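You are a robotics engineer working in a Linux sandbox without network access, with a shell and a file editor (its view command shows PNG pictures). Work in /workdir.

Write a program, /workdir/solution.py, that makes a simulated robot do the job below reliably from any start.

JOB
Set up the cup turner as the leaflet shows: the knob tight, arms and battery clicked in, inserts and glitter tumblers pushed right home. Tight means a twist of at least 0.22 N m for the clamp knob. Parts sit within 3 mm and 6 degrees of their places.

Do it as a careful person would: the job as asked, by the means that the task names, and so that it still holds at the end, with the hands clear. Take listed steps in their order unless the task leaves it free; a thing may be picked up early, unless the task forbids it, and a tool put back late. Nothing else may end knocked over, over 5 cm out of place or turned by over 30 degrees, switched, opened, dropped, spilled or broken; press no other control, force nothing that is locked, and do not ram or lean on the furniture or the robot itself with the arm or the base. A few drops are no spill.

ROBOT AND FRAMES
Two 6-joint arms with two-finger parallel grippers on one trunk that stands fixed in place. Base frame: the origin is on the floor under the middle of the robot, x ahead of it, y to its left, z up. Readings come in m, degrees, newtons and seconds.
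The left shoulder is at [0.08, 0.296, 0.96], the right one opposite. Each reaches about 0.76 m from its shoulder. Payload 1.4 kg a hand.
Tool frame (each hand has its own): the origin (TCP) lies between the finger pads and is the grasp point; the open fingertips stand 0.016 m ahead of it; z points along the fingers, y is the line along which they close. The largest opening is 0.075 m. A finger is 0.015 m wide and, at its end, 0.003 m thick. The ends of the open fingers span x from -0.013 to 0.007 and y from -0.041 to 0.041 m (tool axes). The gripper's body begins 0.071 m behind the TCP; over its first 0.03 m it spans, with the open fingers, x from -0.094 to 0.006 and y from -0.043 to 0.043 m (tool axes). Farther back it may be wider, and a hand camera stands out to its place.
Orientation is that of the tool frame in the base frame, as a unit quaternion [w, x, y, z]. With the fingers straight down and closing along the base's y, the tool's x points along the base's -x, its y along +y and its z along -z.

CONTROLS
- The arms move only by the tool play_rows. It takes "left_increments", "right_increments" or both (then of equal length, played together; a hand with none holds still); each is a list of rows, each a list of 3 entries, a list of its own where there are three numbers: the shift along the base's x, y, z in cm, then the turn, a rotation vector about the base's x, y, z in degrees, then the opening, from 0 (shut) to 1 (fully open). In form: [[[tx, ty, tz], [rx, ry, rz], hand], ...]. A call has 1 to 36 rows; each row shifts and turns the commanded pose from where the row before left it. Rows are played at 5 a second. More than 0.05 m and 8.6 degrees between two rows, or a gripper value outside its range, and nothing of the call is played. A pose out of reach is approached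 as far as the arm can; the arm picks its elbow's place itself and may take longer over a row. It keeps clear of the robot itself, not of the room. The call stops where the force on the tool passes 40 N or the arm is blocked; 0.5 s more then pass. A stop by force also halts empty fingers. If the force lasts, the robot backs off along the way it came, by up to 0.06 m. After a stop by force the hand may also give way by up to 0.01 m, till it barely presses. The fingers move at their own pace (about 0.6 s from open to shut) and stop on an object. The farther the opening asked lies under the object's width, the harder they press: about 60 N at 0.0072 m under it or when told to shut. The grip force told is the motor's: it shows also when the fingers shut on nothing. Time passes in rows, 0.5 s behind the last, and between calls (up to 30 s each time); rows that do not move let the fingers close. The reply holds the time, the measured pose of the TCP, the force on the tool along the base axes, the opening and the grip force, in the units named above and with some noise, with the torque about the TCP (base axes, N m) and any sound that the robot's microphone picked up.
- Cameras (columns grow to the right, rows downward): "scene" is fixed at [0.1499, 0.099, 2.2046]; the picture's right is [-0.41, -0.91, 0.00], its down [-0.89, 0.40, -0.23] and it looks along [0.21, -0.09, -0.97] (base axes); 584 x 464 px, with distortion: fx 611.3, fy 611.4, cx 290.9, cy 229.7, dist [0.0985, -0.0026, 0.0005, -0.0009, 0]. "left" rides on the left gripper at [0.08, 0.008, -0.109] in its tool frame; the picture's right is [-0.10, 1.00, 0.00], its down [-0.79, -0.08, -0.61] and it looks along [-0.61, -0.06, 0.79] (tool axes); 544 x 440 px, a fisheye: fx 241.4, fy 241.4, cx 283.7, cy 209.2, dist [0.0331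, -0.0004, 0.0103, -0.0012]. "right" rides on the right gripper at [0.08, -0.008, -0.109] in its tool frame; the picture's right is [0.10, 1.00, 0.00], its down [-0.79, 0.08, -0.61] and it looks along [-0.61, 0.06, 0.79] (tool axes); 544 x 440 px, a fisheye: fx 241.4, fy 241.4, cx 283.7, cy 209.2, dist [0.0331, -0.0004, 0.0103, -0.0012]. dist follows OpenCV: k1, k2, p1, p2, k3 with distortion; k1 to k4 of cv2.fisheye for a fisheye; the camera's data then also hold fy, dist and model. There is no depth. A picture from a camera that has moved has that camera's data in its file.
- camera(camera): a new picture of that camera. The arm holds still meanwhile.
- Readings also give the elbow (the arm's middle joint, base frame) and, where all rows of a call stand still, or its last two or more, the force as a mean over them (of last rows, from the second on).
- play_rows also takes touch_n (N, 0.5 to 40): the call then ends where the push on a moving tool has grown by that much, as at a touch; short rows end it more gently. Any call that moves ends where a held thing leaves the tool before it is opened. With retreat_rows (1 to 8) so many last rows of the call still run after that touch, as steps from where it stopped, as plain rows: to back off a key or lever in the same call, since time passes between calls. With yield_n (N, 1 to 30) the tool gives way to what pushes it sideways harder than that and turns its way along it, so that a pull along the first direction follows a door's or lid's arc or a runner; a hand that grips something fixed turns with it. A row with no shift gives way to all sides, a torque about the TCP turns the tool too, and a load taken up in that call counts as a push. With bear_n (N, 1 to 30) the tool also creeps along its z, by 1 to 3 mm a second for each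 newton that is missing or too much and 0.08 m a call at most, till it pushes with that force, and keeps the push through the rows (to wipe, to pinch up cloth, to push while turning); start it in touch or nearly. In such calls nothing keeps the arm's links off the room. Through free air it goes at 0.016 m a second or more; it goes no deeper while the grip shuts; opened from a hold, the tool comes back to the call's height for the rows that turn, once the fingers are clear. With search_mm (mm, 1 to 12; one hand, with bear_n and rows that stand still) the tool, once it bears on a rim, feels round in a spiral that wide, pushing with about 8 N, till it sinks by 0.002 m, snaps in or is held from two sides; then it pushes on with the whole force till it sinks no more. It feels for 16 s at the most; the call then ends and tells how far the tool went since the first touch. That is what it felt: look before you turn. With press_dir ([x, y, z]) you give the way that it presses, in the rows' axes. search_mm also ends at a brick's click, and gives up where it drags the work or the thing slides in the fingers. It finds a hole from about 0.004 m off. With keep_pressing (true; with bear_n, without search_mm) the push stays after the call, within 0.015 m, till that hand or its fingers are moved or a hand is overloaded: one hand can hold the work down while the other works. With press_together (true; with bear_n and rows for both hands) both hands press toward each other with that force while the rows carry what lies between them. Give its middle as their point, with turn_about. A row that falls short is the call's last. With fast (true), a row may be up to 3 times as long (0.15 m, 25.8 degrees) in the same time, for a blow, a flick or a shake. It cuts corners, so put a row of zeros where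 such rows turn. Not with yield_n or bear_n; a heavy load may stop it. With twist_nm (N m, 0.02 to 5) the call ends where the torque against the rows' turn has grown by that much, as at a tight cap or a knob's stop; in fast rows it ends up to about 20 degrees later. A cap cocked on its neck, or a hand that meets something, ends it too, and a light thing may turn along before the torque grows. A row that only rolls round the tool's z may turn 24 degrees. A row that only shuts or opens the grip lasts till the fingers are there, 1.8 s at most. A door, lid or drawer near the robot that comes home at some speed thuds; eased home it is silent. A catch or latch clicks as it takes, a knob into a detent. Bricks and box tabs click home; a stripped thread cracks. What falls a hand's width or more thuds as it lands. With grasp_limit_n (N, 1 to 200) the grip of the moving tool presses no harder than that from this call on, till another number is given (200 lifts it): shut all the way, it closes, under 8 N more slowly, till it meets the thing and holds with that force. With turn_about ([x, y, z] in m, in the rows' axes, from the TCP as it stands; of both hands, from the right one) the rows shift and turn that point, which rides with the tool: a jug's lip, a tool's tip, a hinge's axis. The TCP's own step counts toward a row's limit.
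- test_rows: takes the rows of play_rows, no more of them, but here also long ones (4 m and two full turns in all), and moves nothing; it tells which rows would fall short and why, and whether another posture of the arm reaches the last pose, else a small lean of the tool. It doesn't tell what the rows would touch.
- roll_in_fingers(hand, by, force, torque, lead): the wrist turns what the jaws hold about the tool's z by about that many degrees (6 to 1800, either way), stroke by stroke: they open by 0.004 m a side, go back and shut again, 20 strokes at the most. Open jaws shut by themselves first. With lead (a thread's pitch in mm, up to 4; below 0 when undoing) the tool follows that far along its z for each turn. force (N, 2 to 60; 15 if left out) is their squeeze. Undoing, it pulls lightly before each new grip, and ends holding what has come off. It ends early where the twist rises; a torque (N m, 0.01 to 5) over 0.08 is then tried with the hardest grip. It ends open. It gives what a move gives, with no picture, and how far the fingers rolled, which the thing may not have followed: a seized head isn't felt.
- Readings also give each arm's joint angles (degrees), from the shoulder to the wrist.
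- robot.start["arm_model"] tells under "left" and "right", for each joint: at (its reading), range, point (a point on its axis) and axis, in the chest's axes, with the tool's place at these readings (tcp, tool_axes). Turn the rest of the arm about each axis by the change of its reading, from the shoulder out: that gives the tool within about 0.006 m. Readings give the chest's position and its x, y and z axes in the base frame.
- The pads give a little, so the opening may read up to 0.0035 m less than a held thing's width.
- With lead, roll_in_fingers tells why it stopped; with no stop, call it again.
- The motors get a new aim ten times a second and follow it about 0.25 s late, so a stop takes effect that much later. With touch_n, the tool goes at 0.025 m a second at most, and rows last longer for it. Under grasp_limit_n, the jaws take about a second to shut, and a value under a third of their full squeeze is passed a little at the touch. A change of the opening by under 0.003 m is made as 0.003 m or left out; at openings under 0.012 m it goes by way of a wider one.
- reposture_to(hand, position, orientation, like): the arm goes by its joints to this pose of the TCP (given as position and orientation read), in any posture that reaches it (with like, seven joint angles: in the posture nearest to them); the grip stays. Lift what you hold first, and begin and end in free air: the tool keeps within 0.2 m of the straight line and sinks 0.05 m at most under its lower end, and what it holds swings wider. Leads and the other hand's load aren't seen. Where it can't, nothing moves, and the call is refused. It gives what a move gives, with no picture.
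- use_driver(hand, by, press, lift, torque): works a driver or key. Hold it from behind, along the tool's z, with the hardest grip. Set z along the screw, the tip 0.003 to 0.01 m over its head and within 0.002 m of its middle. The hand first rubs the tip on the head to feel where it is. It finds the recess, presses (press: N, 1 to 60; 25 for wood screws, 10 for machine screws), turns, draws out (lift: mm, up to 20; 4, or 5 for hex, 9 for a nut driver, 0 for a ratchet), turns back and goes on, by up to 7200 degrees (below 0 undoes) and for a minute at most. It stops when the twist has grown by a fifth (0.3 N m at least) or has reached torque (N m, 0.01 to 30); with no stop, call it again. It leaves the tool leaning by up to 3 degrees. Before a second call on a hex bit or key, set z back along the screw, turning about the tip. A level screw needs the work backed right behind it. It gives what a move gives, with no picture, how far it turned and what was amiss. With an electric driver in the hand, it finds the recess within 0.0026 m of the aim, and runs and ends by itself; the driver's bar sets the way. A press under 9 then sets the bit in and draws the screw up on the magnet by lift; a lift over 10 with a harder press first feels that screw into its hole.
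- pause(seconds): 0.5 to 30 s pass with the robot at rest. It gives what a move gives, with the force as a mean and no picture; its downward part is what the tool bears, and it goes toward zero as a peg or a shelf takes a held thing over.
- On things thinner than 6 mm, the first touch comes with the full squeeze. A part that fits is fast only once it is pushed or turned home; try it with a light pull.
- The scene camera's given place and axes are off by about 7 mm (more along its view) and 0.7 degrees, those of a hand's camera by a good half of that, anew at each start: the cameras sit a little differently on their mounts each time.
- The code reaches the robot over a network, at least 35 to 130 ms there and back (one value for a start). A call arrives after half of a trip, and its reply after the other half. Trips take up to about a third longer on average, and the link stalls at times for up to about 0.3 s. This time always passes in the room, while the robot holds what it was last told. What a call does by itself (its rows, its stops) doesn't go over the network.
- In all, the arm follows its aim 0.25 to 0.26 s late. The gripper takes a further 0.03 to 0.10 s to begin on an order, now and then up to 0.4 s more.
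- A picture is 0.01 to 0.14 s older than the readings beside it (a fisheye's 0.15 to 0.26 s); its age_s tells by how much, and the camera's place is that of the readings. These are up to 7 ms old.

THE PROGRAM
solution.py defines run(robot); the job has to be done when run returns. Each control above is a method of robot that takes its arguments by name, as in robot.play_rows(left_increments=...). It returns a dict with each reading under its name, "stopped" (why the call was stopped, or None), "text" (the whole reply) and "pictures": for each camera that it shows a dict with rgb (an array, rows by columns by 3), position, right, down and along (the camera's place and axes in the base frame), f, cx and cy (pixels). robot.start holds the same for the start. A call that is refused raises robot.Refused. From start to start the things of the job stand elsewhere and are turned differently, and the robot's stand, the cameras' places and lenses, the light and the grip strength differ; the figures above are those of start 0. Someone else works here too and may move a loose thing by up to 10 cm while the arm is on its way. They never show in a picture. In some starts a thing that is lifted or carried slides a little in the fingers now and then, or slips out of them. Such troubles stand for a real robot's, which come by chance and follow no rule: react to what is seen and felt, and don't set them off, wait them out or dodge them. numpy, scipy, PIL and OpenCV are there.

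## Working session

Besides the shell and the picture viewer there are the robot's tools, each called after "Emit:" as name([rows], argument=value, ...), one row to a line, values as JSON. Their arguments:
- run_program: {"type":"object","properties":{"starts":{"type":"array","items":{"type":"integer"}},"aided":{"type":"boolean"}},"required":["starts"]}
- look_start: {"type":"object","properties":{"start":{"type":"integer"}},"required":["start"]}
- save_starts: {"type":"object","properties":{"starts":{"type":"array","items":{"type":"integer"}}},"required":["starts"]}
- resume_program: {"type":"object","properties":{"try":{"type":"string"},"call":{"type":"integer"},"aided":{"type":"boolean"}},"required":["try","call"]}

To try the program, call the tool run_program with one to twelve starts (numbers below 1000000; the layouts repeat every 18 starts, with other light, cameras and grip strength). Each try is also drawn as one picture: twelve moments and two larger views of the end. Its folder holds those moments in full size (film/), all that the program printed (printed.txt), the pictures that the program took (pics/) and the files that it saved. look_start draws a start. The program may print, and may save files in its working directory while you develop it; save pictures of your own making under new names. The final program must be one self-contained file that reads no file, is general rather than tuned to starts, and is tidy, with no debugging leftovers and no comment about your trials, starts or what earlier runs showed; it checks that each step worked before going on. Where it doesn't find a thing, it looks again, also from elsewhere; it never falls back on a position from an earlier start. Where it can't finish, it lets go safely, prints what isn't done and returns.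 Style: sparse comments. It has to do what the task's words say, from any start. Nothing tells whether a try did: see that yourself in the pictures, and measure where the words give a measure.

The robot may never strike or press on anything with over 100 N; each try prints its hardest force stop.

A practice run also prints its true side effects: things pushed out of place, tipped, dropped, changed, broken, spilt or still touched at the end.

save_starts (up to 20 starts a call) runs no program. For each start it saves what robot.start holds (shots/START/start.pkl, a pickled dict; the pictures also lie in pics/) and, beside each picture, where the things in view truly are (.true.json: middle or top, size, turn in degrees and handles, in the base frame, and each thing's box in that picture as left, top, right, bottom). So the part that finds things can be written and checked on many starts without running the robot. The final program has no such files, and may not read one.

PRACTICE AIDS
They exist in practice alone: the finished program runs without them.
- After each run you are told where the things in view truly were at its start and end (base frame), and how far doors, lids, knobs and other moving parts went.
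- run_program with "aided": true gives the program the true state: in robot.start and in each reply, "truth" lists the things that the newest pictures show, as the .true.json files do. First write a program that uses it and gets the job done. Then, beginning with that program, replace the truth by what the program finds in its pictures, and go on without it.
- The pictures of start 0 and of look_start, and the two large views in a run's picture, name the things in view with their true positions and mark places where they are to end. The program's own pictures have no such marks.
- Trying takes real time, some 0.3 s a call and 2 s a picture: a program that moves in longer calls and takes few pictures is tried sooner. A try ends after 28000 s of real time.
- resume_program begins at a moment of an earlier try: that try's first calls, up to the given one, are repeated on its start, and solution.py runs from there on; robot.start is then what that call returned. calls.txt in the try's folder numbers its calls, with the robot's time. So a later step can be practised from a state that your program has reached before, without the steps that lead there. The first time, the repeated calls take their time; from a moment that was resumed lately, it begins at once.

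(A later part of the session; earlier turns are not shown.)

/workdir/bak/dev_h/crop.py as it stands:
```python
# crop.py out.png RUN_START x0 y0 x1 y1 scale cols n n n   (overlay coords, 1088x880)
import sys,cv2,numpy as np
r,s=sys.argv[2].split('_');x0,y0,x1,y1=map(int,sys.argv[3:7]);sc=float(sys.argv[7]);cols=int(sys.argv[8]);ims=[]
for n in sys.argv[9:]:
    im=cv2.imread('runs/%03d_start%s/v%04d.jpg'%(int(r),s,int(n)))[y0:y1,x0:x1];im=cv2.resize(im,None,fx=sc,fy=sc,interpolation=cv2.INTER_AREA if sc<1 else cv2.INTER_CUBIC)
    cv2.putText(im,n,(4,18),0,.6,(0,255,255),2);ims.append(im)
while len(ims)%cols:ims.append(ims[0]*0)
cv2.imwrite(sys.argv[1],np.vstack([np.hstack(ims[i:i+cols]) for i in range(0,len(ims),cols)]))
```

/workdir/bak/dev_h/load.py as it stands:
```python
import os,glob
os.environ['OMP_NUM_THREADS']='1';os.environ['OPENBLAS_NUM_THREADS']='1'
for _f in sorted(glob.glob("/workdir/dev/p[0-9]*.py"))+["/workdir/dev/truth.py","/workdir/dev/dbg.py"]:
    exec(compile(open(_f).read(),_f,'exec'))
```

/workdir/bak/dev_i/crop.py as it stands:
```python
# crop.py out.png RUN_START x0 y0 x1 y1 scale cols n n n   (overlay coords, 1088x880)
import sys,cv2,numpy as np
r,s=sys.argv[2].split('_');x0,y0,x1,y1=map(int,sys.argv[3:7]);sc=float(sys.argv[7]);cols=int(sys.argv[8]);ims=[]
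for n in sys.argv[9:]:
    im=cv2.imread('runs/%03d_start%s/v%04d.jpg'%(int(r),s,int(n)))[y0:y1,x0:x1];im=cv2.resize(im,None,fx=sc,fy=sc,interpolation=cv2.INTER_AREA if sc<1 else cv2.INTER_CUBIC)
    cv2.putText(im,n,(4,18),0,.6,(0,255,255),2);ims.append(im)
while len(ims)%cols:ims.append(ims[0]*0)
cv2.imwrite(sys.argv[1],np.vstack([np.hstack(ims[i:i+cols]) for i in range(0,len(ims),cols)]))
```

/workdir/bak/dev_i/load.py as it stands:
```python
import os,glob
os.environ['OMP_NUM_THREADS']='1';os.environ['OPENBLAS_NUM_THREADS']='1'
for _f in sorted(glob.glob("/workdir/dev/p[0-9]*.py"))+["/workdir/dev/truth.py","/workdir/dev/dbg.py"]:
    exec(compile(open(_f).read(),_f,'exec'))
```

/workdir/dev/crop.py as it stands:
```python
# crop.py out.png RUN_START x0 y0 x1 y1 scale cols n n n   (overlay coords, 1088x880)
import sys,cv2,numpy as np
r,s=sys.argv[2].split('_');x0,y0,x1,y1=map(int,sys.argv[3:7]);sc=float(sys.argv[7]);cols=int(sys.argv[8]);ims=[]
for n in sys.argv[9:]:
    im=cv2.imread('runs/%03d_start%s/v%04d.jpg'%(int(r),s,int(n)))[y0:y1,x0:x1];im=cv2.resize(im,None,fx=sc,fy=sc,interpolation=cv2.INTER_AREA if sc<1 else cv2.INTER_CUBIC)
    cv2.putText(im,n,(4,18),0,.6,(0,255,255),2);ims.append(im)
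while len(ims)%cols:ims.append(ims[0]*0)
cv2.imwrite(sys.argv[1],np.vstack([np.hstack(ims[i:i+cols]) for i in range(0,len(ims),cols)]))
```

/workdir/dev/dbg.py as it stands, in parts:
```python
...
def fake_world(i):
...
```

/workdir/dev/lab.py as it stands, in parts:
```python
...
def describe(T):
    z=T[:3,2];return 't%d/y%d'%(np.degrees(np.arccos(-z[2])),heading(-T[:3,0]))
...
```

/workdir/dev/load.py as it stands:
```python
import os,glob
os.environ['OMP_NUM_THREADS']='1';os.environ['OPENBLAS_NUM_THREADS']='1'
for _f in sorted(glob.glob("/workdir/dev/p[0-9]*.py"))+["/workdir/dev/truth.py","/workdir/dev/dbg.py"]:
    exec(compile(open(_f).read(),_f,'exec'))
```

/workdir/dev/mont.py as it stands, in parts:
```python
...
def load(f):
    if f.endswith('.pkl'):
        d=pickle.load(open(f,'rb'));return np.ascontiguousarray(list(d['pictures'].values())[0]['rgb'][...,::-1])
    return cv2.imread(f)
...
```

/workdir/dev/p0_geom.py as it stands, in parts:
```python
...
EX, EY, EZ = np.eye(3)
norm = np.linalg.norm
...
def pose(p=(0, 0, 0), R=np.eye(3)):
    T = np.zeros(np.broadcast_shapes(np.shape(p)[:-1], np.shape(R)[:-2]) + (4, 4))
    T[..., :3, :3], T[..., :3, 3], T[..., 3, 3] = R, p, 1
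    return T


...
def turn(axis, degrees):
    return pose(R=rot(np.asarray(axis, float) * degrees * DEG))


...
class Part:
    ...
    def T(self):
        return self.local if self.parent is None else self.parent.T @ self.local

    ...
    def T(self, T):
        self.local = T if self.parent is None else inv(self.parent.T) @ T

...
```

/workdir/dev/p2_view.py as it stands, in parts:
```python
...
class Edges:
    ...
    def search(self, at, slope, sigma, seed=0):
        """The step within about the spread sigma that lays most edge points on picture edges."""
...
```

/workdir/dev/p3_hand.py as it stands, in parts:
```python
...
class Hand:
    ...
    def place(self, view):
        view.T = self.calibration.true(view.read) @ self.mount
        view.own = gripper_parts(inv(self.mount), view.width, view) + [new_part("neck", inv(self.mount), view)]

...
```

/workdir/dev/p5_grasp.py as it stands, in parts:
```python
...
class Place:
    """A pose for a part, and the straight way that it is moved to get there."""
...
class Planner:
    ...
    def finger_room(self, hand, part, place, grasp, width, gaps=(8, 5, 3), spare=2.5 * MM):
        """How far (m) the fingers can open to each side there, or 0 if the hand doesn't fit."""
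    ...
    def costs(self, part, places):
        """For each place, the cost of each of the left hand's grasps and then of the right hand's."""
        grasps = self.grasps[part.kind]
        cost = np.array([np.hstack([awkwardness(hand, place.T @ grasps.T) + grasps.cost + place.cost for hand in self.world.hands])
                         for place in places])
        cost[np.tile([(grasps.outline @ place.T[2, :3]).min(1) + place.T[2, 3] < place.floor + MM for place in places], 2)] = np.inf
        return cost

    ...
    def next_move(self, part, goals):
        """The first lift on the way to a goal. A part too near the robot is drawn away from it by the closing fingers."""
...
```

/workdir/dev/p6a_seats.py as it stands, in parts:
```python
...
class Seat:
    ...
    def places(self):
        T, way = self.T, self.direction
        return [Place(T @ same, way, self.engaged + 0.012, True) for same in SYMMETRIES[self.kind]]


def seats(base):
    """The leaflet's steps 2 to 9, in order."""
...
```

```bash
cd /workdir && cat dev/p4d_survey.py; python3 dev/crop.py tmp/a.png 33_250 300 300 800 760 0.8 3 501 504 506
```

```text
def find_board(views):
    """The pose at which a rectangle of the board's size is bluest against a band round it."""
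    step, top = 0.008, TABLE_LEVEL + BOARD_THICKNESS * MM
    x, y = np.meshgrid(np.arange(0.05, 0.85, step), np.arange(-0.8, 0.8, step), indexing="ij")
    grid = np.stack([x, y, np.full_like(x, top)], -1)
    total, count = np.zeros_like(x), np.ones_like(x)
    for view in views:
        uv, eye = view.project(grid), view.T[:3, 3]
        seen = view.inside(uv) & np.isinf(cast(view.own, eye, unit(grid - eye).reshape(-1, 3))[0]).reshape(x.shape)
        colour = np.log(view.sample(uv) + 0.05)
        total += seen * np.clip(colour[..., 2] - colour[..., 0], -0.4, 0.4)
        count += seen
    best = []
    for yaw in np.arange(-30, 30.1, 1.0):
        patch = np.stack(np.meshgrid(np.arange(-40, 41), np.arange(-70, 71), [0], indexing="ij"), -1)[:, :, 0] * step
        out = (np.abs(apply(turn(EZ, -yaw), patch)[..., :2]) - np.array(BOARD_SIZE) * MM / 2).max(-1)
        kernel = np.clip(-out / step, -1, 1) * (np.abs(out) < 0.04)
        score = cv2.filter2D(total / count, -1, kernel / np.abs(kernel).sum(), borderType=cv2.BORDER_CONSTANT)
        best.append((score.max(), tuple(grid.reshape(-1, 3)[score.argmax()]), yaw))
    score, at, yaw = max(best)
    return pose(at) @ turn(EZ, yaw), score


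def calibrate(world, views):
    """Set the board, and both hands against it, from their first pictures."""
    for hand in world.hands:
        hand.find_mount([view for view in views if view.hand is hand])
    for view in views:
        view.hand.place(view)
    world.set_board(find_board(views)[0])
    for hand in world.hands:
        own, trials = [view for view in views if view.hand is hand], []
        for first in range(len(own)):
            hand.calibration = Calibration(hand.linkage)
            trials.append((sum(world.register(view).quality for view in own[first:] + own[:first]), hand.calibration))
        hand.calibration = max(trials, key=lambda trial: trial[0])[1]
    drift = np.mean([hand.calibration.state[Calibration.ROOM] for hand in world.hands], 0) * (1, 1, 0, 0, 0, 1)
    world.board.T = pose(Calibration.PIVOT) @ exp6(-drift) @ pose(-Calibration.PIVOT) @ world.board.T
    for hand in world.hands:
        hand.calibration.state[Calibration.ROOM] -= drift
    for view in views:
        world.register(view)


# Where the left hand looks from first (x, y, z, yaw, tilt); the right hand mirrors it.
OUTLOOKS = [(0.27, 0.38, 1.0, -15, 20), (0.30, 0.12, 0.99, -35, 22), (0.40, 0.12, 0.96, 5, 12),
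            (0.42, 0.33, 0.95, -45, 10), (0.32, 0.33, 0.93, 15, 18)]
ROUNDS = ("base", "red blue insert insert rest rest", "red blue insert insert pan pan motor motor battery bar arm arm knob")
SURE = 0.75


def leaning(point, yaw, tilt):
    return pose(point) @ turn(EZ, yaw) @ turn(EY, -tilt) @ DOWN


def look_round(world):
    views = []
    outlooks = {hand: [leaning((x, 0.05 + hand.sign * y, z), hand.sign * yaw, tilt) for x, y, z, yaw, tilt in OUTLOOKS]
                for hand in world.hands}
    for hand in world.hands:
        hand.go(outlooks[hand][0])
    for hand in world.hands:
        for T, opening in zip(outlooks[hand], itertools.cycle((1.0, 0.6))):
            hand.opening = opening
            hand.go(T, speed=0.04, rest=2)
            views.append(hand.picture())
        hand.go(outlooks[hand][0])
    return views


def survey(world):
    """Find the board and all that lies on it."""
    views, merits = look_round(world), {}
    calibrate(world, views)
    for kinds in ROUNDS:
        world.parts = [part for part in world.parts if part.kind in FLAT]
        finder = Finder(world, views)
        for kind in kinds.split():
            merit, T = finder.find(kind, None, turn(EX, -90 * (kind == "battery")))
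            part = new_part(kind, T if merit else world.board.T @ T)
            part.slack, part.lost, merits[part] = resting(T, 1.5, 1.5, 0.15 if kind in FLAT else 1), merit < 0.3, merit
            world.parts.append(part)
            if not part.lost:
                finder.add(part)
            if kind == "base":
                world.base = part
                if merit < SURE:
                    seek(world, part, views)
        for view in views:
            world.register(view)
    LOG("SURVEY", " ".join("%s %.2f" % (p.kind, merits[p]) for p in world.parts))
    world.parts = [part for part in world.parts if not (part.kind == "rest" and part.lost)]
    for part in world.parts:
        if merits[part] < SURE and part.kind not in FLAT:
            seek(world, part)


def peek(world, point, earlier=(), hidden=()):
    """Take a picture of that point, from another side than the earlier ones."""
    options = []
    for hand, yaw, tilt, far in itertools.product(world.hands, range(-90, 91, 30), (0, 20, 40), (140, 190)):
        T = leaning(point, yaw, tilt) @ shift(x=-35, z=-far)
        eye, room = (T @ hand.mount)[:3, 3], hand.reaches(T)
        if room > 8 and T[2, 3] > TABLE_LEVEL + 0.16 and clearance(swept([T], hand.skin()), world.fixtures + world.lying())[0] > 0.025:
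            blocked = cast(world.lying(hidden), eye, unit(point - eye)[None])[0][0] < norm(point - eye) - 0.03
            fresh = min([norm(eye - view.T[:3, 3]) for view in earlier] + [0.15])
            cost = 3 * bool(hand.held) + 3 * blocked - 20 * fresh + 10 / room + far / 100 + gap(hand.T, T)[0]
            options.append((cost, len(options), hand, T))
    for _, _, hand, T in sorted(options)[:6]:
        world.park(world.other(hand))
        hand.opening = hand.opening if hand.held else 1.0
        if world.route(hand, T):
            world.travel(hand, T)
            return hand
    return None


def relocate(world, part, views, near):
    """Put the part where these pictures show it; tells whether they do."""
    finder, kind = Finder(world, views, world.group(part)), kind_of(world.group(part))
    stayed, found = finder.confirm(kind, part.T), finder.find(kind, near, part.T)
    merit, T = stayed if stayed[0] + 0.12 > found[0] else found
    LOG("  relocate", part.kind, len(views), "stayed %.2f found %.2f" % (stayed[0], found[0]), P6(inv(part.T) @ found[1]))
    if merit > (0.5 if T is stayed[1] and not part.lost else SURE - 0.075 * (len(views) - 1)):
        part.T, part.lost = T, False
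        part.slack = resting(T, 1.5, 1.5, 0.1 if part.kind in FLAT else 1)
        return True
    return False


def seek(world, part, views=()):
    """Look for a part from round about where it was, and then all over the table."""
    views, here = list(views), np.r_[part.T[:2, 3], world.board.T[2, 3] + 0.02]
    around = [apply(world.board.T, (x, y, 0.02)) for x in (-0.11, 0.09) for y in (-0.42, -0.21, 0, 0.21, 0.42)]
    part.lost = True
    for point in [here] * 3 + sorted(around, key=lambda p: norm(p - here)):
        hand = peek(world, point, views, world.group(part))
        if hand:
            views.append(world.look(hand))
            if relocate(world, part, views[-4:], point):
                world.register(views[-1], part)
                return
    raise Trouble("the %s is nowhere to be seen" % part.kind)


def inspect(world, hand, part):
    """Make sure of a part that may have been moved; tells whether this hand sees it about where it was thought to be."""
    before, part.slack = part.T, resting(part.T, 3, 3, 0.1 if part.kind in FLAT else 1)
    view = world.look(hand, part)
    if relocate(world, part, [view], part.T[:3, 3]):
        world.register(view, part)
    else:
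        seek(world, part, [view])
        return False
    distance, angle = gap(before, part.T)
    return distance < 0.006 and angle < 8
```

View /workdir/tmp/a.png

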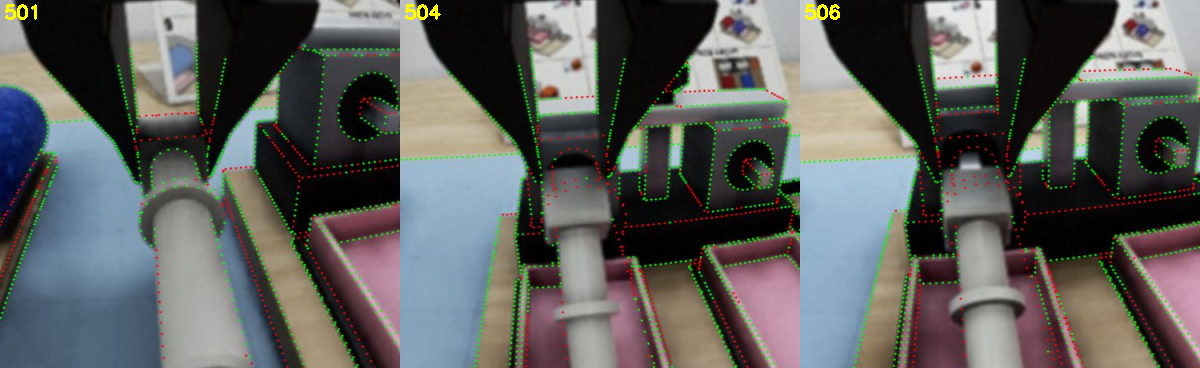

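```bash
cd /workdir && cat > tmp/h2.py <<'E'
import re,glob,sys,numpy as np,collections
D=collections.defaultdict(list)
for f in sorted(glob.glob('/workdir/runs/%s_*/log.txt'%sys.argv[1])):
    kind=None
    for l in open(f):
        if l.startswith('GRIP'):kind=l.split()[1]
        m=re.search(r' look #(\d+)',l)
        if m:n=m[1]
        m=re.search(r'held q([\d.]+) .*true\(base\).* err \[(.*?)\] t(\d+)',l)
        if m:D[kind].append((float(m[1]),np.linalg.norm([float(v) for v in m[2].split()]),f[23:26]+':'+n))
for k,v in D.items():
    q=np.array([a[0] for a in v]);e=np.array([a[1] for a in v])
    print(k,len(v),'q pct',np.percentile(q,[2,10,50]).round(2),'err pct',np.percentile(e,[50,90]).round(1),' | '.join('%s q%.2f e%.0f'%(a[2],a[0],a[1]) for a in v if a[0]<0.27 or a[1]>5.5)[:420])
E
python3 tmp/h2.py 033; python3 dev/show.py 33_244 0 9999 -1 | grep -n -E "TROUBLE|SLID left arm|hop" | cut -c1-110 | sed -n '7,45p'
```

```text
bar 54 q pct [0.35 0.42 0.61] err pct [2. 3.] 
motor 107 q pct [0.48 0.51 0.58] err pct [1.1 1.8] 
knob 50 q pct [0.49 0.52 0.58] err pct [1.6 2.6] 
pan 80 q pct [0.3  0.34 0.38] err pct [1.6 2.3] 
arm 102 q pct [0.15 0.36 0.47] err pct [1.3 2.1] 250:504 q0.32 e45 | 250:506 q0.15 e34 | 250:510 q0.16 e30 | 250:575 q0.09 e42 | 250:576 q0.09 e41
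insert 72 q pct [0.27 0.31 0.45] err pct [1.1 1.8] 243:617 q0.25 e1
red 36 q pct [0.37 0.38 0.45] err pct [4.8 5.9] 237:737 q0.42 e6 | 237:739 q0.42 e6 | 243:683 q0.38 e6 | 243:685 q0.40 e6 | 243:689 q0.50 e6 | 243:719 q0.37 e6 | 245:701 q0.46 e6 | 245:703 q0.43 e6 | 245:707 q0.56 e6 | 245:736 q0.41 e6 | 248:782 q0.44 e6 | 251:755 q0.45 e6
blue 36 q pct [0.39 0.43 0.51] err pct [5.5 7.1] 237:830 q0.49 e7 | 237:834 q0.51 e6 | 240:823 q0.51 e7 | 240:825 q0.51 e6 | 240:829 q0.53 e6 | 242:732 q0.43 e7 | 242:734 q0.43 e7 | 244:1077 q0.59 e8 | 244:1079 q0.54 e8 | 244:1083 q0.56 e7 | 244:1114 q0.45 e8 | 245:793 q0.44 e7 | 248:805 q0.50 e6 | 248:809 q0.53 e6 | 251:848 q0.55 e6 | 251:850 q0.52 e6 | 251:854 q0.55 e6 | 251:886 q0.44 e6
battery 39 q pct [0.41 0.45 0.5 ] err pct [1.7 3.4] 
39: hop False short 18.2
40: hop [-0. -0.9 -2.6] short 19.8
41: hop [0. 0.9 2.6] short 15.8
42: hop [ 0. 2.4 -0.8] short 14.6
43: hop [-0. -2.4 0.8] short 16.3
44: hop [-0. -1.6 -4.7] short 15.5
45: hop [0. 1.6 4.7] short 15.4
46:568 SLID left arm travel 18.7 offsets 20.0 5.6 1.9
47:569 TROUBLE left arm the left arm didn't go in
48: hop False short 18.4
49: hop [-0. -0.9 -2.5] short 18.2
50: hop [0. 0.9 2.5] short 19.0
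51: hop [ 0.1 2.3 -0.9] short 17.6
52: hop [-0.1 -2.3 0.9] short 19.0
53: hop [-0.1 -1.7 -4.7] short 18.9
54: hop [0.1 1.7 4.7] short 18.7
55:654 SLID left arm travel 19.2 offsets 19.9 5.9 0.6
56:655 TROUBLE left arm the left arm didn't go in
57: hop False short 18.1
58: hop [-0. -0.9 -2.6] short 19.7
59: hop [0. 0.9 2.6] short 18.0
60: hop [ 0.1 2.4 -0.8] short 17.2
61: hop [-0.1 -2.4 0.8] short 19.0
62: hop [-0.1 -1.6 -4.7] short 18.7
63: hop [0.1 1.6 4.7] short 18.3
64:741 SLID left arm travel 18.7 offsets 20.9 4.0 0.7
65:742 TROUBLE left arm the left arm didn't go in
66: hop False short 2.7
67:797 SLID left arm travel 18.4 offsets 2.7 0.9 0.3
74: hop False short 2.1
82: hop False short 0.3
87: hop False short -0.0
92: hop False short -0.7
97: hop False short 6.1
103:1185 TROUBLE battery the base has been moved
105: hop False short 6.4
```

```bash
cd /workdir && python3 dev/show.py 33_244 480 800 1 | cut -c1-190 | grep -E "held|LINED|GRIP|PLAN|PUT|sought motor|SLID"; python3 dev/show.py 33_244 500 522 1 | grep push | cut -c1-200; python3 dev/show.py 33_244 770 800 1 | grep push | cut -c1-200
```

```text
488 GRIP arm 14.4 of 15.8 [0.0 -2.0 -0.8|0.4 0.1 0.1]
 held q0.61 moved [-0.1 0.1 -0.0|0.0 -0.2 -0.3] true(base) [ 23.5 145.4 58. ] err [0.9 0.3 0.5] t91
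 held q0.62 moved [-0.0 -0.0 0.1|-0.0 -0.0 -0.1] true(base) [-51.2 67.1 99. ] err [-0.1 1. 1. ] t90
 sought motor q0.65 moved [-0.4 -0.5 -0.1|-0.0 -0.1 0.1] true(base) [52.8 67.9 63. ] err [0.4 0.1 0. ] t90
 held q0.50 moved [0.1 0.1 -0.2|0.1 -0.0 0.0] true(base) [-52.2 68.1 74. ] err [-0.2 0.7 1. ] t90
 sought motor q0.48 moved [0.1 0.2 -0.1|-0.0 -0.0 0.0] true(base) [52.8 67.9 63. ] err [0.3 0.1 0. ] t90
 held q0.45 moved [0.1 0.0 -0.1|0.0 0.1 0.0] true(base) [-41.2 66.3 72. ] err [-0.1 2. 0.3] t90
503 LINED left arm [0.3 0.0 -0.2|0.1 0.0 0.0] t17/y2
 held q0.37 moved [-0.1 -0.2 0.4|-0.1 0.5 0.3] true(base) [-35.4 66.8 77. ] err [0.1 0.5 1. ] t90
568 SLID left arm travel 18.7 offsets 20.0 5.6 1.9
 held q0.61 moved [-0.0 0.2 0.1|0.1 0.1 -0.3] true(base) [-53.4 68.2 96. ] err [0. 1.3 1.1] t89
 sought motor q0.62 moved [-0.2 -0.1 0.0|-0.0 -0.1 -0.0] true(base) [52.7 67.9 63. ] err [0.6 0.2 0.1] t90
 held q0.50 moved [0.1 0.0 -0.2|0.0 -0.0 0.0] true(base) [-55.4 67.1 73. ] err [-0.3 0.8 0.2] t89
 sought motor q0.56 moved [0.1 0.5 -0.1|-0.0 -0.0 -0.1] true(base) [52.7 67.9 63. ] err [ 0.6 0.3 -0. ] t90
 held q0.36 moved [-0.2 -0.5 0.2|-0.2 0.4 1.0] true(base) [-41.3 66.6 72. ] err [-0.3 0.1 0.5] t90
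591 LINED left arm [-0.2 0.0 0.8|-0.2 -0.1 0.0] t18/y0
 held q0.37 moved [0.2 0.5 -0.2|0.2 -0.3 -1.0] true(base) [-35.7 69.2 77. ] err [0.6 1. 0.9] t89
654 SLID left arm travel 19.2 offsets 19.9 5.9 0.6
 held q0.64 moved [-0.2 0.0 0.3|-0.0 0.3 0.0] true(base) [-55.5 66.2 97. ] err [ 0.4 1.6 -0.1] t89
 sought motor q0.67 moved [-0.1 -0.3 -0.0|-0.0 -0.1 -0.2] true(base) [52.5 68.8 63. ] err [ 0.8 -0.5 -0.1] t90
 held q0.42 moved [0.2 0.0 -0.2|0.0 -0.1 -0.0] true(base) [-57.5 66.1 71. ] err [0.5 1.1 0.4] t89
 sought motor q0.58 moved [0.0 0.5 -0.0|-0.0 -0.0 0.0] true(base) [52.5 68.8 63. ] err [ 0.8 -0.5 -0.1] t90
 held q0.33 moved [0.0 -0.0 -0.0|-0.0 -0.1 -0.0] true(base) [-42.6 66.9 72. ] err [ 0.2 1.3 -0.2] t89
677 LINED left arm [0.3 -0.8 0.4|-0.1 -0.0 -0.1] t18/y0
 held q0.36 moved [0.0 0.0 0.1|0.0 0.0 0.0] true(base) [-36.6 68.2 76. ] err [ 0.5 1.5 -0. ] t89
741 SLID left arm travel 18.7 offsets 20.9 4.0 0.7
749 PUT arm [-125.0 200.0 12.0|0.0 0.0 -29.7] t18/y-27
 held q0.42 moved [-0.0 -0.2 0.1|-0.1 0.0 0.2] true(base) [-48.7 164.7 42. ] err [-0.1 -0.4 -0.6] t89
760 PLAN arm 5.4 [('left', 't30/y-3', '[34.0 0.0 8.7|0.0 150.0 0.0]', (0.008), 0)]
773 GRIP arm 23.3 of 24.0 [-0.4 0.3 -0.5|0.0 -0.1 0.2]
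 held q0.52 moved [-0.0 -0.1 0.4|-0.1 -0.1 0.1] true(base) [-40.9 169.1 60. ] err [0.2 0.3 0.2] t90
 held q0.55 moved [-0.2 0.0 0.2|0.0 0.2 -0.2] true(base) [-60.5 64.9 97. ] err [1.4 0.3 1.6] t90
 sought motor q0.76 moved [-0.2 -0.3 0.3|0.1 0.1 0.1] true(base) [52.5 67.8 63. ] err [0.5 0.2 0.1] t90
 held q0.50 moved [-0.0 -0.0 -0.1|0.1 -0.2 0.2] true(base) [-61.5 65.9 71. ] err [ 1.3 -0.2 0.8] t90
 sought motor q0.61 moved [0.4 0.4 0.0|0.0 0.1 -0.1] true(base) [52.5 67.8 63. ] err [0.6 0.2 0.2] t90
 held q0.52 moved [0.2 -0.0 0.0|0.0 -0.0 0.0] true(base) [-41.5 65.9 73. ] err [ 1.1 0.4 -0. ] t90
788 LINED left arm [0.6 -0.5 -0.1|-0.1 0.1 0.0] t29/y-3
 held q0.53 moved [-0.2 0.0 0.1|-0.1 0.2 -0.1] true(base) [-18.6 68.1 72. ] err [ 0.5 0.3 -0.4] t90
797 SLID left arm travel 18.4 offsets 2.7 0.9 0.3
   push 2.8/0.8/7 3.2/2.1/4 3.7/3.4/7 4.5/4.7/5 O4.5/4.7
   push 2.1/0.9/6 2.9/2.2/3 3.3/3.5/6 3.8/4.8/5 O3.9/4.8
   push 4.0/0.4/4 8.8/0.6/5 14.0/0.7/3 18.3/1.1/6 18.6/2.5/4 18.9/3.9/9 19.5/5.2/4
```

```bash
cd /workdir && grep -h -E "^SURVEY" runs/033_*/log.txt | grep -o -E "battery [0-9.]+" | tr '\n' ' '; echo; python3 dev/show.py 33_234 876 946 1 | cut -c1-190 | grep -v "sought base" | head -30; for k in 237 240 242 243 244 245 248 251; do python3 dev/show.py 33_$k 0 9999 0 | grep -E "PLAN battery" | cut -c1-200|head -1; done; python3 dev/show.py 33_244 1150 1257 1 | cut -c1-190 | head -50
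```

```text
battery 1.08 battery 1.36 battery 1.34 battery 1.44 battery 1.48 battery 1.13 battery 1.37 battery 1.49 battery 1.63 battery 1.48 battery 1.64 battery 1.34 
 look #876 left q0.54 corr [0.3 0.0 0.4|-0.0 0.0 -0.1] pan:162/0.37
 sought blue q0.57 moved [0.9 0.3 0.4|-0.0 0.8 0.3] true(base) [-24.5 -27.8 70. ] err [-0.5 -0.4 1.9] t90
876 SITS right tumbler 0.57 offsets 1.0 0.6 0.8 True False
876 HOME right tumbler
876 TIME right tumbler 1368.3
876 TROUBLE battery there is no way to take the battery
 look #881 left q0.57 corr [0.0 0.1 -0.3|-0.0 0.0 0.0] pan:145/0.43
 relocate base 1 stayed 0.47 found 0.00 [0.0 0.0 0.0|0.0 0.0 0.0]
 look #885 left q0.58 corr [-0.2 -0.1 -0.1|0.0 0.0 0.0]
 relocate base 2 stayed 0.46 found 0.00 [0.0 0.0 0.0|0.0 0.0 0.0]
 look #889 left q0.62 corr [-0.3 0.2 -0.6|-0.0 -0.0 -0.2]
 relocate base 3 stayed 0.50 found 0.00 [0.0 0.0 0.0|0.0 0.0 0.0]
 look #893 left q0.63 corr [0.2 -0.3 -0.0|-0.0 0.1 0.2]
 relocate base 4 stayed 0.50 found 0.00 [0.0 0.0 0.0|0.0 0.0 0.0]
 look #897 left q0.58 corr [-0.0 -0.1 -0.1|-0.0 0.0 0.0]
 relocate base 4 stayed 0.51 found 0.00 [0.0 0.0 0.0|0.0 0.0 0.0]
 look #901 left q0.56 corr [-0.3 0.3 -0.3|-0.1 -0.0 -0.0]
 relocate base 4 stayed 0.53 found 0.00 [0.0 0.0 0.0|0.0 0.0 0.0]
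901 TROUBLE battery there is no way to take the battery
 look #905 left q0.59 corr [-0.1 0.1 0.0|-0.1 0.0 -0.1] red:111/0.38 blue:110/0.32
 relocate base 1 stayed 0.49 found 0.00 [0.0 0.0 0.0|0.0 0.0 0.0]
 look #909 left q0.60 corr [0.3 0.4 -0.1|-0.0 -0.0 0.0]
 relocate base 2 stayed 0.52 found 0.00 [0.0 0.0 0.0|0.0 0.0 0.0]
 look #915 right q0.42 corr [-0.3 -0.3 -0.3|0.1 -0.0 -0.0]
 relocate base 3 stayed 0.50 found 0.00 [0.0 0.0 0.0|0.0 0.0 0.0]
 look #919 right q0.54 corr [0.1 -0.1 -0.4|0.0 0.0 -0.0]
 relocate base 4 stayed 0.47 found 0.00 [0.0 0.0 0.0|0.0 0.0 0.0]
 look #923 right q0.58 corr [0.2 0.1 -0.4|-0.1 0.0 -0.1]
 relocate base 4 stayed 0.50 found 0.00 [0.0 0.0 0.0|0.0 0.0 0.0]
 look #929 left q0.63 corr [-0.3 -0.0 -0.3|0.1 -0.0 -0.0]
867 PLAN battery 12.3 [('right', 't19/y-75', '[0.0 -13.4 3.6|-54.3 -54.3 -77.6]', (0.008), 0), ('right', 't50/y88', '[0.0 -11.7 13.4|-97.5 97.5 45.5]', (0.008), 0)]
896 PLAN battery 12.2 [('right', 't20/y-59', '[0.0 -13.4 3.6|-54.3 54.3 77.6]', (0.008), 0), ('right', 't50/y85', '[0.0 -11.7 13.4|-97.5 97.5 45.5]', (0.008), 0)]
770 PLAN battery 12.4 [('right', 't20/y120', '[0.0 -13.4 3.6|-54.3 54.3 77.6]', (0.008), 0), ('right', 't50/y89', '[0.0 -11.7 13.4|-97.5 97.5 45.5]', (0.008), 0)]
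817 PLAN battery 18.4 [('right', 't50/y59', '[0.0 -10.4 -0.7|-31.3 31.3 86.0]', (0.008), 0), ('right', 't19/y90', '[0.0 -13.4 10.4|-83.7 83.7 58.6]', (0.008), 0), ('right', 't50/y85', '[0.0 -11.7 13.4
1117 PLAN battery 6.5 [('right', 't50/y87', '[0.0 -11.7 13.4|-97.5 97.5 45.5]', (0.008), 0)]
832 PLAN battery 12.4 [('right', 't20/y120', '[0.0 -13.4 3.6|-54.3 54.3 77.6]', (0.008), 0), ('right', 't50/y94', '[0.0 -11.7 13.4|-97.5 97.5 45.5]', (0.008), 0)]
842 PLAN battery 12.3 [('right', 't20/y90', '[0.0 -13.4 3.6|-54.3 54.3 77.6]', (0.008), 0), ('right', 't50/y88', '[0.0 -11.7 13.4|-97.5 97.5 45.5]', (0.008), 0)]
925 PLAN battery 12.7 [('right', 't30/y75', '[-5.0 -12.7 0.0|29.6 110.4 110.4]', (0.008), 0), ('right', 't50/y-88', '[0.0 -11.7 13.4|-97.5 -97.5 -45.5]', (0.008), 0)]
 look #1152 left q0.66 corr [0.5 0.1 -0.8|-0.1 0.1 0.0]
 relocate base 4 stayed 0.44 found 0.00 [0.0 0.0 0.0|0.0 0.0 0.0]
 look #1156 left q0.68 corr [0.0 -0.5 -0.2|0.1 0.1 0.1]
 relocate base 4 stayed 0.46 found 0.00 [0.0 0.0 0.0|0.0 0.0 0.0]
 look #1160 left q0.61 corr [0.9 -0.7 -0.1|-0.1 -0.0 -0.1]
 relocate base 4 stayed 0.47 found 0.00 [0.0 0.0 0.0|0.0 0.0 0.0]
 look #1164 left q0.71 corr [0.3 0.3 -0.1|-0.2 0.1 -0.1]
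 relocate base 4 stayed 0.47 found 0.00 [0.0 0.0 0.0|0.0 0.0 0.0]
 look #1168 left q0.79 corr [-0.8 -0.9 -0.2|0.0 0.1 -0.0]
 relocate base 4 stayed 0.50 found 0.00 [0.0 0.0 0.0|0.0 0.0 0.0]
 look #1172 left q0.44 corr [0.5 -0.4 -0.7|-0.0 0.2 -0.3]
 relocate base 4 stayed 0.50 found 0.00 [0.0 0.0 0.0|0.0 0.0 0.0]
 look #1179 right q0.32 corr [0.8 -0.1 0.3|0.1 0.0 0.1]
 held q0.49 moved [-0.2 0.0 0.0|-0.4 0.6 -0.1] err [-3.7 0. 1.2] y-150.0 t15
 relocate base 4 stayed 0.50 found 0.00 [0.0 0.0 0.0|0.0 0.0 0.0]
 look #1185 left q0.59 corr [1.0 0.6 -0.5|0.0 -0.0 -0.0]
 relocate base 4 stayed 0.56 found 0.00 [0.0 0.0 0.0|0.0 0.0 0.0]
1185 TROUBLE battery the base has been moved
 look #1189 left q0.62 corr [-0.3 -0.0 -0.8|-0.0 0.2 -0.0]
 sought base q0.58 moved [1.7 0.6 -0.1|0.0 -0.0 0.5] err [-3.3 0.5 0.7] y-93.0 t0
 relocate base 1 stayed 0.51 found 0.00 [0.0 0.0 0.0|0.0 0.0 0.0]
1189 CORNER [1 1 0] 60
 look #1194 right q0.41 corr [-0.2 0.4 -0.0|-0.1 0.3 -0.0] base:533/0.37 pan:145/0.34
 sought base q0.37 moved [-0.6 -0.3 0.0|-0.0 0.0 -0.3] err [-3.9 0.2 0.7] y-93.0 t0
 held q0.45 moved [0.0 -0.5 -0.2|0.0 -0.3 0.1] true(base) [ 63. -93.8 97. ] err [ 0. -0.4 1.7] t17
 look #1196 right q0.43 corr [-0.0 -0.0 -0.1|0.1 0.1 -0.0] base:475/0.39 pan:138/0.37
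 sought base q0.39 moved [-0.3 0.1 0.1|0.0 -0.0 -0.1] err [-4.2 0.3 0.8] y-93.0 t0
 held q0.46 moved [0.2 0.4 0.2|0.3 -0.3 -0.0] true(base) [ 63. -93.8 74. ] err [0.3 0.6 2.3] t16
 look #1200 right q0.42 corr [0.1 0.1 0.1|0.0 0.1 0.0] base:424/0.38 pan:136/0.39
 sought base q0.38 moved [0.1 -0.1 0.0|0.0 0.0 -0.1] err [-4. 0.1 0.8] y-93.0 t0
 held q0.44 moved [0.0 0.0 0.0|0.1 -0.0 -0.0] true(base) [ 61.9 -92.9 61. ] err [0.1 0.6 1.5] t17
1204 LINED battery [0.1 -0.3 -0.7|0.3 0.2 -0.1] t39/y80
 stage (6, 2, 5) [0.8 1.2 12.3|-5.9 5.9 0.2]
 stage (6, -6, 5) [2.6 7.2 10.5|-6.4 7.5 0.0]
 stage (3, -6, 5) [2.0 6.1 10.3|-3.2 4.9 -0.3]
 stage (0, -5, 6) [0.4 5.1 9.0|0.3 1.3 0.2]
 stage (0, -2.5, 8) [0.0 4.9 8.5|1.0 0.7 0.4]
 stage (0, 0, 9) [-0.0 4.1 8.5|1.5 0.3 0.7]
   push 1.3/2.1/11 2.3/4.4/11 3.2/6.8/14 4.4/8.9/15 O4.6/8.8 5.9/11.8/24 6.6/15.3/23 8.4/18.0/25 11.1/20.2/28 14.3/21.8/31 15.7/24.9/38
 hop False short 6.4
 look #1223 right q0.47 corr [-1.3 -0.3 -1.2|0.1 -0.3 0.0] base:345/0.43
 sought base q0.43 moved [-0.3 0.3 -0.1|-0.0 -0.0 0.1] err [-4.3 0.4 0.7] y-93.0 t0
 held q0.40 moved [-0.1 -0.4 -0.4|-0.6 0.4 -0.1] true(base) [ 62.8 -89.8 43. ] err [-0.7 1. 0.8] t7
1223 SLID battery travel 8.5 offsets 5.4 3.7 2.0
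 look #1226 right q0.46 corr [1.0 0.3 0.8|-0.0 0.3 0.0] base:393/0.43 pan:150/0.31
 sought base q0.43 moved [-0.1 0.3 0.1|0.0 0.0 0.2] err [-4.3 0.7 0.7] y-93.0 t0
 sought battery q0.64 moved [0.5 1.1 -2.1|-3.2 -0.1 -0.4] true(base) [ 62.8 -89.8 43. ] err [-0.3 -2.1 0.7] t7
1226 SITS battery 0.64 offsets 5.3 0.7 3.3 True False
1226 PRESS right t0/y-75
 look #1229 right q0.45 corr [-0.2 -0.4 -0.5|0.1 -0.2 -0.1] base:186/0.40
```

```bash
cd /workdir && cat > tmp/c2.py <<'E'
exec(open('/workdir/dev/load.py').read())
def LOG(*a):print('   ',*[str(x)[:260] for x in a])
def P6(T): return ''
def assembled(i,bx,by,yaw,upto):
    w=fake_world(i);w.base.T=pose((bx,by,.748))@turn(EZ,yaw)
    S=seats(w.base)
    for seat in S[:upto]:
        part=[p for p in w.parts if p.kind==seat.kind and p.parent is None][0]
        part.parent=w.base;part.local=seat.local;seat.part=part
    return w,S
if __name__=='__main__':
  w,S=assembled(0,.435,.099,3,12);pl=Planner(w)
  b=[p for p in w.parts if p.kind=='battery'][0];print(b.T.round(2))
  g=pl.grasps['battery'];T0=b.T
  def feas(place):
    c=pl.costs(b,[place])[0];n=len(g.T);out=[]
    for k in np.nonzero(np.isfinite(c))[0]:
        h=w.hands[k//n];r=pl.finger_room(h,b,place,g.T[k%n],g.width[k%n])
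        if r:out.append('%s:%s/w%d/%.1f/%d'%(h.side[0],describe(place.T@g.T[k%n]),g.width[k%n]*1e3,c[k],r*1e3))
    return np.isfinite(c).sum(),len(out),' '.join(out[:14])
  print('goal',feas(S[-1].places()[0]))
  for a in (0,-15):
    b.T=pose(T0[:3,3],turn(EZ,a)[:3,:3]@T0[:3,:3]);print('start',feas(Place(b.T)))
    t0=time.time()
    try:pl.next_move(b,S[-1].places())
    except Trouble as e:print(e)
    print(time.time()-t0)
E
python3 tmp/c2.py; cat dev/p1_models.py
```

```text
[[-0.16  0.    0.99  0.67]
 [-0.99 -0.   -0.16 -0.13]
 [ 0.   -1.    0.    0.76]
 [ 0.    0.    0.    1.  ]]
goal (np.int64(43), 13, 'r:t19/y-87/w44/1.7/8 r:t29/y-87/w44/1.4/8 r:t40/y-87/w44/1.6/8 r:t49/y-87/w44/2.1/8 r:t50/y93/w44/0.9/8 r:t40/y93/w44/0.6/8 r:t30/y93/w44/0.5/8 r:t19/y93/w44/1.2/8 r:t29/y-87/w44/1.8/8 r:t40/y-87/w44/1.9/8 r:t50/y93/w44/1.0/8 r:t40/y93/w44/0.7/8 r:t30/y93/w44/0.7/8')
start (np.int64(4), 2, 'r:t40/y-8/w44/0.9/8 r:t40/y-8/w44/1.0/8')
    PLAN battery 13.4 [('right', 't40/y-59', '', np.float64(0.008), 0), ('right', 't50/y93', '', np.float64(0.008), 0)]
14.109515190124512
start (np.int64(4), 0, '')
there is no way to take the battery
195.59351205825806

# ---------------------------------------------------------------- the kit
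# Each part's frame is that of its place on the base: x towards the motors, y left, z up.

BLOCK_X, POST_Y, STATIONS = 62.4, 20.0, (68.0, -28.0)
PLATE_TOP, POCKET_FLOOR, POST_TOP, STUD_TOP = 17.4, 32.0, 102.0, 118.0
PAN_X, DOCK = -31.5, (62.2, -92.5)
BOARD_SIZE, BOARD_THICKNESS, TABLE_LEVEL = (340.0, 820.0), 8.0, 0.74


def block(x, y, z, material="none"):
    return Solid(list(itertools.product(x, y, z)), material)


def base_solids():
    solids = [box(about(0, 190), about(0, 236), (2, PLATE_TOP), "plate")]
    outer, inner, z = about(BLOCK_X, 63.4), about(BLOCK_X, 52), (PLATE_TOP, 46)
    left, right = (about(y, 48) for y in STATIONS)
    for y in ((POST_Y - 80, right[0]), (right[1], left[0]), (left[1], POST_Y + 80)):
        solids.append(box(outer, y, z, "black"))
    for y in (left, right):
        solids += [box((outer[0], inner[0]), y, z, "black"), box((inner[1], outer[1]), y, z, "black"),
                   box(inner, y, (PLATE_TOP, POCKET_FLOOR), "black")]
    solids += [box(about(BLOCK_X, 14), about(POST_Y, 14), (46, POST_TOP), "metal"),
               cylinder(EZ, (POST_TOP, STUD_TOP), 2.6, "metal", (BLOCK_X, POST_Y, 0))]
    for y in STATIONS:
        solids += frame(about(PAN_X, 105.1), about(y, 59), (PLATE_TOP, 18.7), 4.9, "black")
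    return solids + frame(about(DOCK[0], 46), about(DOCK[1], 31.6), (PLATE_TOP, 29.6), 2.4, "black")


def knob_solids():
    lobe = np.array([(0, 0), (12.3, -7.1), (16.6, -2.4), (16.6, 2.4), (12.3, 7.1)])
    solids = [cylinder(EZ, (-10.5, -0.5), 9.2, "black")]
    for k in range(6):
        outline = lobe @ turn(EZ, 60 * k)[:2, :2]
        low, high = (np.c_[outline, np.full(5, z)] for z in (-0.5, 10.2))
        edges = [(ring[i], ring[i + 1]) for ring in (low, high) for i in (1, 2, 3)]
        solids.append(Solid(np.vstack([low, high]), "black", edges + [(low[i], high[i]) for i in (2, 3)], step=2))
    return solids


def tumbler_solids(colour):
    return [cylinder(EX, (-49.8, 50), (27.9, 28.4), colour), cylinder(EX, (-50, -49.8), 27.9, "metal", rims=())]


def finger_solids(sign, with_edges):
    levels = [(16, 6.3, -5.7, 2.8, 0), (-10.8, 6.4, -28.6, 7.5, 0.7), (-44, 6.6, -52.3, 21.3, 2.4), (-56, 7, -94, 27, 3)]
    rings = [np.array([(front, sign * pad, z), (front, sign * thick, z), (back, sign * (pad + thick / 2), z),
                       (back, sign * pad, z)]) for z, front, back, thick, pad in levels]
    solids = []
    for k, (a, b) in enumerate(zip(rings, rings[1:])):
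        edges = [(a[i], b[i]) for i in (0, 1, 3)] + [(a[0], a[1]), (a[0], a[3])] * (k == 0)
        solids.append(Solid(np.vstack([a, b]), "hand", edges if with_edges and k < 2 else (), step=1.5))
    return solids


SHAPES = {kind: Shape(solids) for kind, solids in {
    "base": base_solids(),
    "motor": [box((-24.8, 24.8), about(0, 46), about(0, 62), "grey"),
              box((-43, -24.8), about(0, 8), about(9, 8), "metal"),
              cylinder(EX, (-25, -24.8), 14.8, "black", (0, 0, 9), rims=(0,))],
    "bar": frame(about(0, 15.2), about(0, 15.2), (-5, 5), (6.1, 67.1), "alu"),
    "knob": knob_solids(),
    "pan": frame(about(0, 100), about(0, 54), about(0, 17), 2, "pink")
    + [box(about(0, 100), about(0, 54), (-8.5, -6.5), "pink")],
    "arm": [box((29.5, 52.5), about(0, 24), about(0, 24), "white"), cylinder(EX, (-51, 29.5), 7.9, "white"),
            cylinder(EX, (-52.5, -51), (6.5, 7.9), "white", rims=()), cylinder(EX, (-2.6, 1.7), 11.9, "white")],
    "insert": [cylinder(EX, (-24.2, 24.2), 25, "green"), cylinder(EX, (-26, -24.2), (22.6, 25), "green", rims=(0,)),
               cylinder(EX, (24.2, 26), (25, 22.6), "green", rims=(1,)), cylinder(EX, (-26.1, 26.1), 8.6, "bore")],
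    "red": tumbler_solids("red"),
    "blue": tumbler_solids("blue"),
    "battery": [box(about(0, 44), about(0, 30), about(0, 42), "orange"),
                box(about(0, 35.5), (-15.1, -14), about(8, 15), "label")],
    "rest": [box(about(0, 200), (-28, -15), (0, 11), "rest"), box(about(0, 200), (15, 28), (0, 11), "rest"),
             block(about(0, 200), (-15, 15), (0, 3), "rest")],
    "board": [box(*(about(0, s) for s in BOARD_SIZE), (-0.5, 0), "board", step=6),
              block(*(about(0, s) for s in BOARD_SIZE), (-BOARD_THICKNESS, -0.5), "rest")],
    "table": [block((-210, 600), (-610, 620), (-40, -BOARD_THICKNESS), "wood")],
    "finger+": finger_solids(1, True),
    "finger-": finger_solids(-1, True),
    "palm": [block((-95, 8), (-66, 66), (-100, -50), "hand")],
    "neck": [cylinder(EZ, (-200, -100), 33, "hand", (-44.5, 0, 0))],
    "wrist": [cylinder(EZ, (-140, -100), 31, "hand", (-44.5, 0, 0)), cylinder(EZ, (-270, -140), 48, "hand", (-44.5, 0, 0)),
              block((66, 110), (-25, 25), (-143, -99), "hand"), block((-15, 70), (-10, 10), (-135, -115), "hand")],
    "leaflet": [Solid([(x, y, z) for y in (-290, 290) for x, z in ((205, -8), (400, -8), (290, 270), (400, 270))], "none")],
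    "wall": [block((-600, 600), (-700, -605), (-50, 800))],
    "backdrop": [block((-2000, 2000), (-2000, 2000), (200, 300), "white"),
                 block((-300, -200), (-2000, 2000), (-2000, 2000), "white")],
}.items()}


def new_part(kind, T, parent=None):
    return Part(kind, SHAPES[kind], T, parent)


def skin(solids, step):
    """Points spread over the surface of some solids."""
    points = []
    for solid in solids:
        for a, b, c in solid.corners[ConvexHull(solid.corners).simplices]:
            n = int(max(norm(b - a), norm(c - a), norm(c - b)) / (step * MM)) + 1
            u, v = (g.ravel()[:, None] / n for g in np.mgrid[:n + 1, :n + 1])
            points.append((a + u * (b - a) + v * (c - a))[(u + v)[:, 0] < 1 + 1e-9])
    points = np.vstack([s.corners for s in solids] + points)
    return points[np.unique(np.floor(points / (0.8 * step * MM)), axis=0, return_index=True)[1]]


FINGER_SKIN = {s: np.vstack([skin(finger_solids(s, False)[:1], 6), skin(finger_solids(s, False)[1:], 11)]) for s in (1, -1)}
BODY_SKIN = np.vstack([skin([block((-95, 8), (-45, 45), (-100, -56))], 13), skin(SHAPES["wrist"].solids, 18)])
SKINS = {kind: skin(SHAPES[kind].solids, 8) for kind in
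         ("base", "motor", "bar", "knob", "pan", "arm", "insert", "red", "blue", "battery", "rest")}


def patches(shape, count):
    """Equal patches of the open surface: their middles, normals (as long as the area) and materials."""
    rng = np.random.default_rng(0)
    hulls = [ConvexHull(solid.corners) for solid in shape.solids]
    triangles = np.vstack([hull.points[hull.simplices] for hull in hulls])
    normals = np.vstack([hull.equations[:, :3] for hull in hulls])
    materials = np.repeat(shape.materials, [len(hull.simplices) for hull in hulls])
    areas = norm(np.cross(triangles[:, 1] - triangles[:, 0], triangles[:, 2] - triangles[:, 0]), axis=1) / 2
    k = np.searchsorted(np.cumsum(areas), (np.arange(8 * count) + 0.5) / (8 * count) * areas.sum())
    points = np.einsum("nc,ncx->nx", rng.dirichlet((1, 1, 1), len(k)), triangles[k])
    bare = np.nonzero(shape.distance(points + 0.05 * MM * normals[k]) > 0)[0]
    pick = bare[np.linspace(0, len(bare) - 1, count).astype(int)]
    return points[pick], normals[k[pick]] * areas.sum() * len(bare) / len(k) / count, materials[k[pick]]


PATCHES = {kind: patches(SHAPES[kind], 900 if kind == "base" else 400) for kind in SKINS}


def finger_skin(width):
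    return np.vstack([FINGER_SKIN[s] + s * width / 2 * EY for s in (1, -1)])


def gripper_parts(T, width, parent=None):
    return [new_part(kind, T @ pose(side * width / 2 * EY), parent)
            for kind, side in (("finger+", 1), ("finger-", -1), ("palm", 0))]
```

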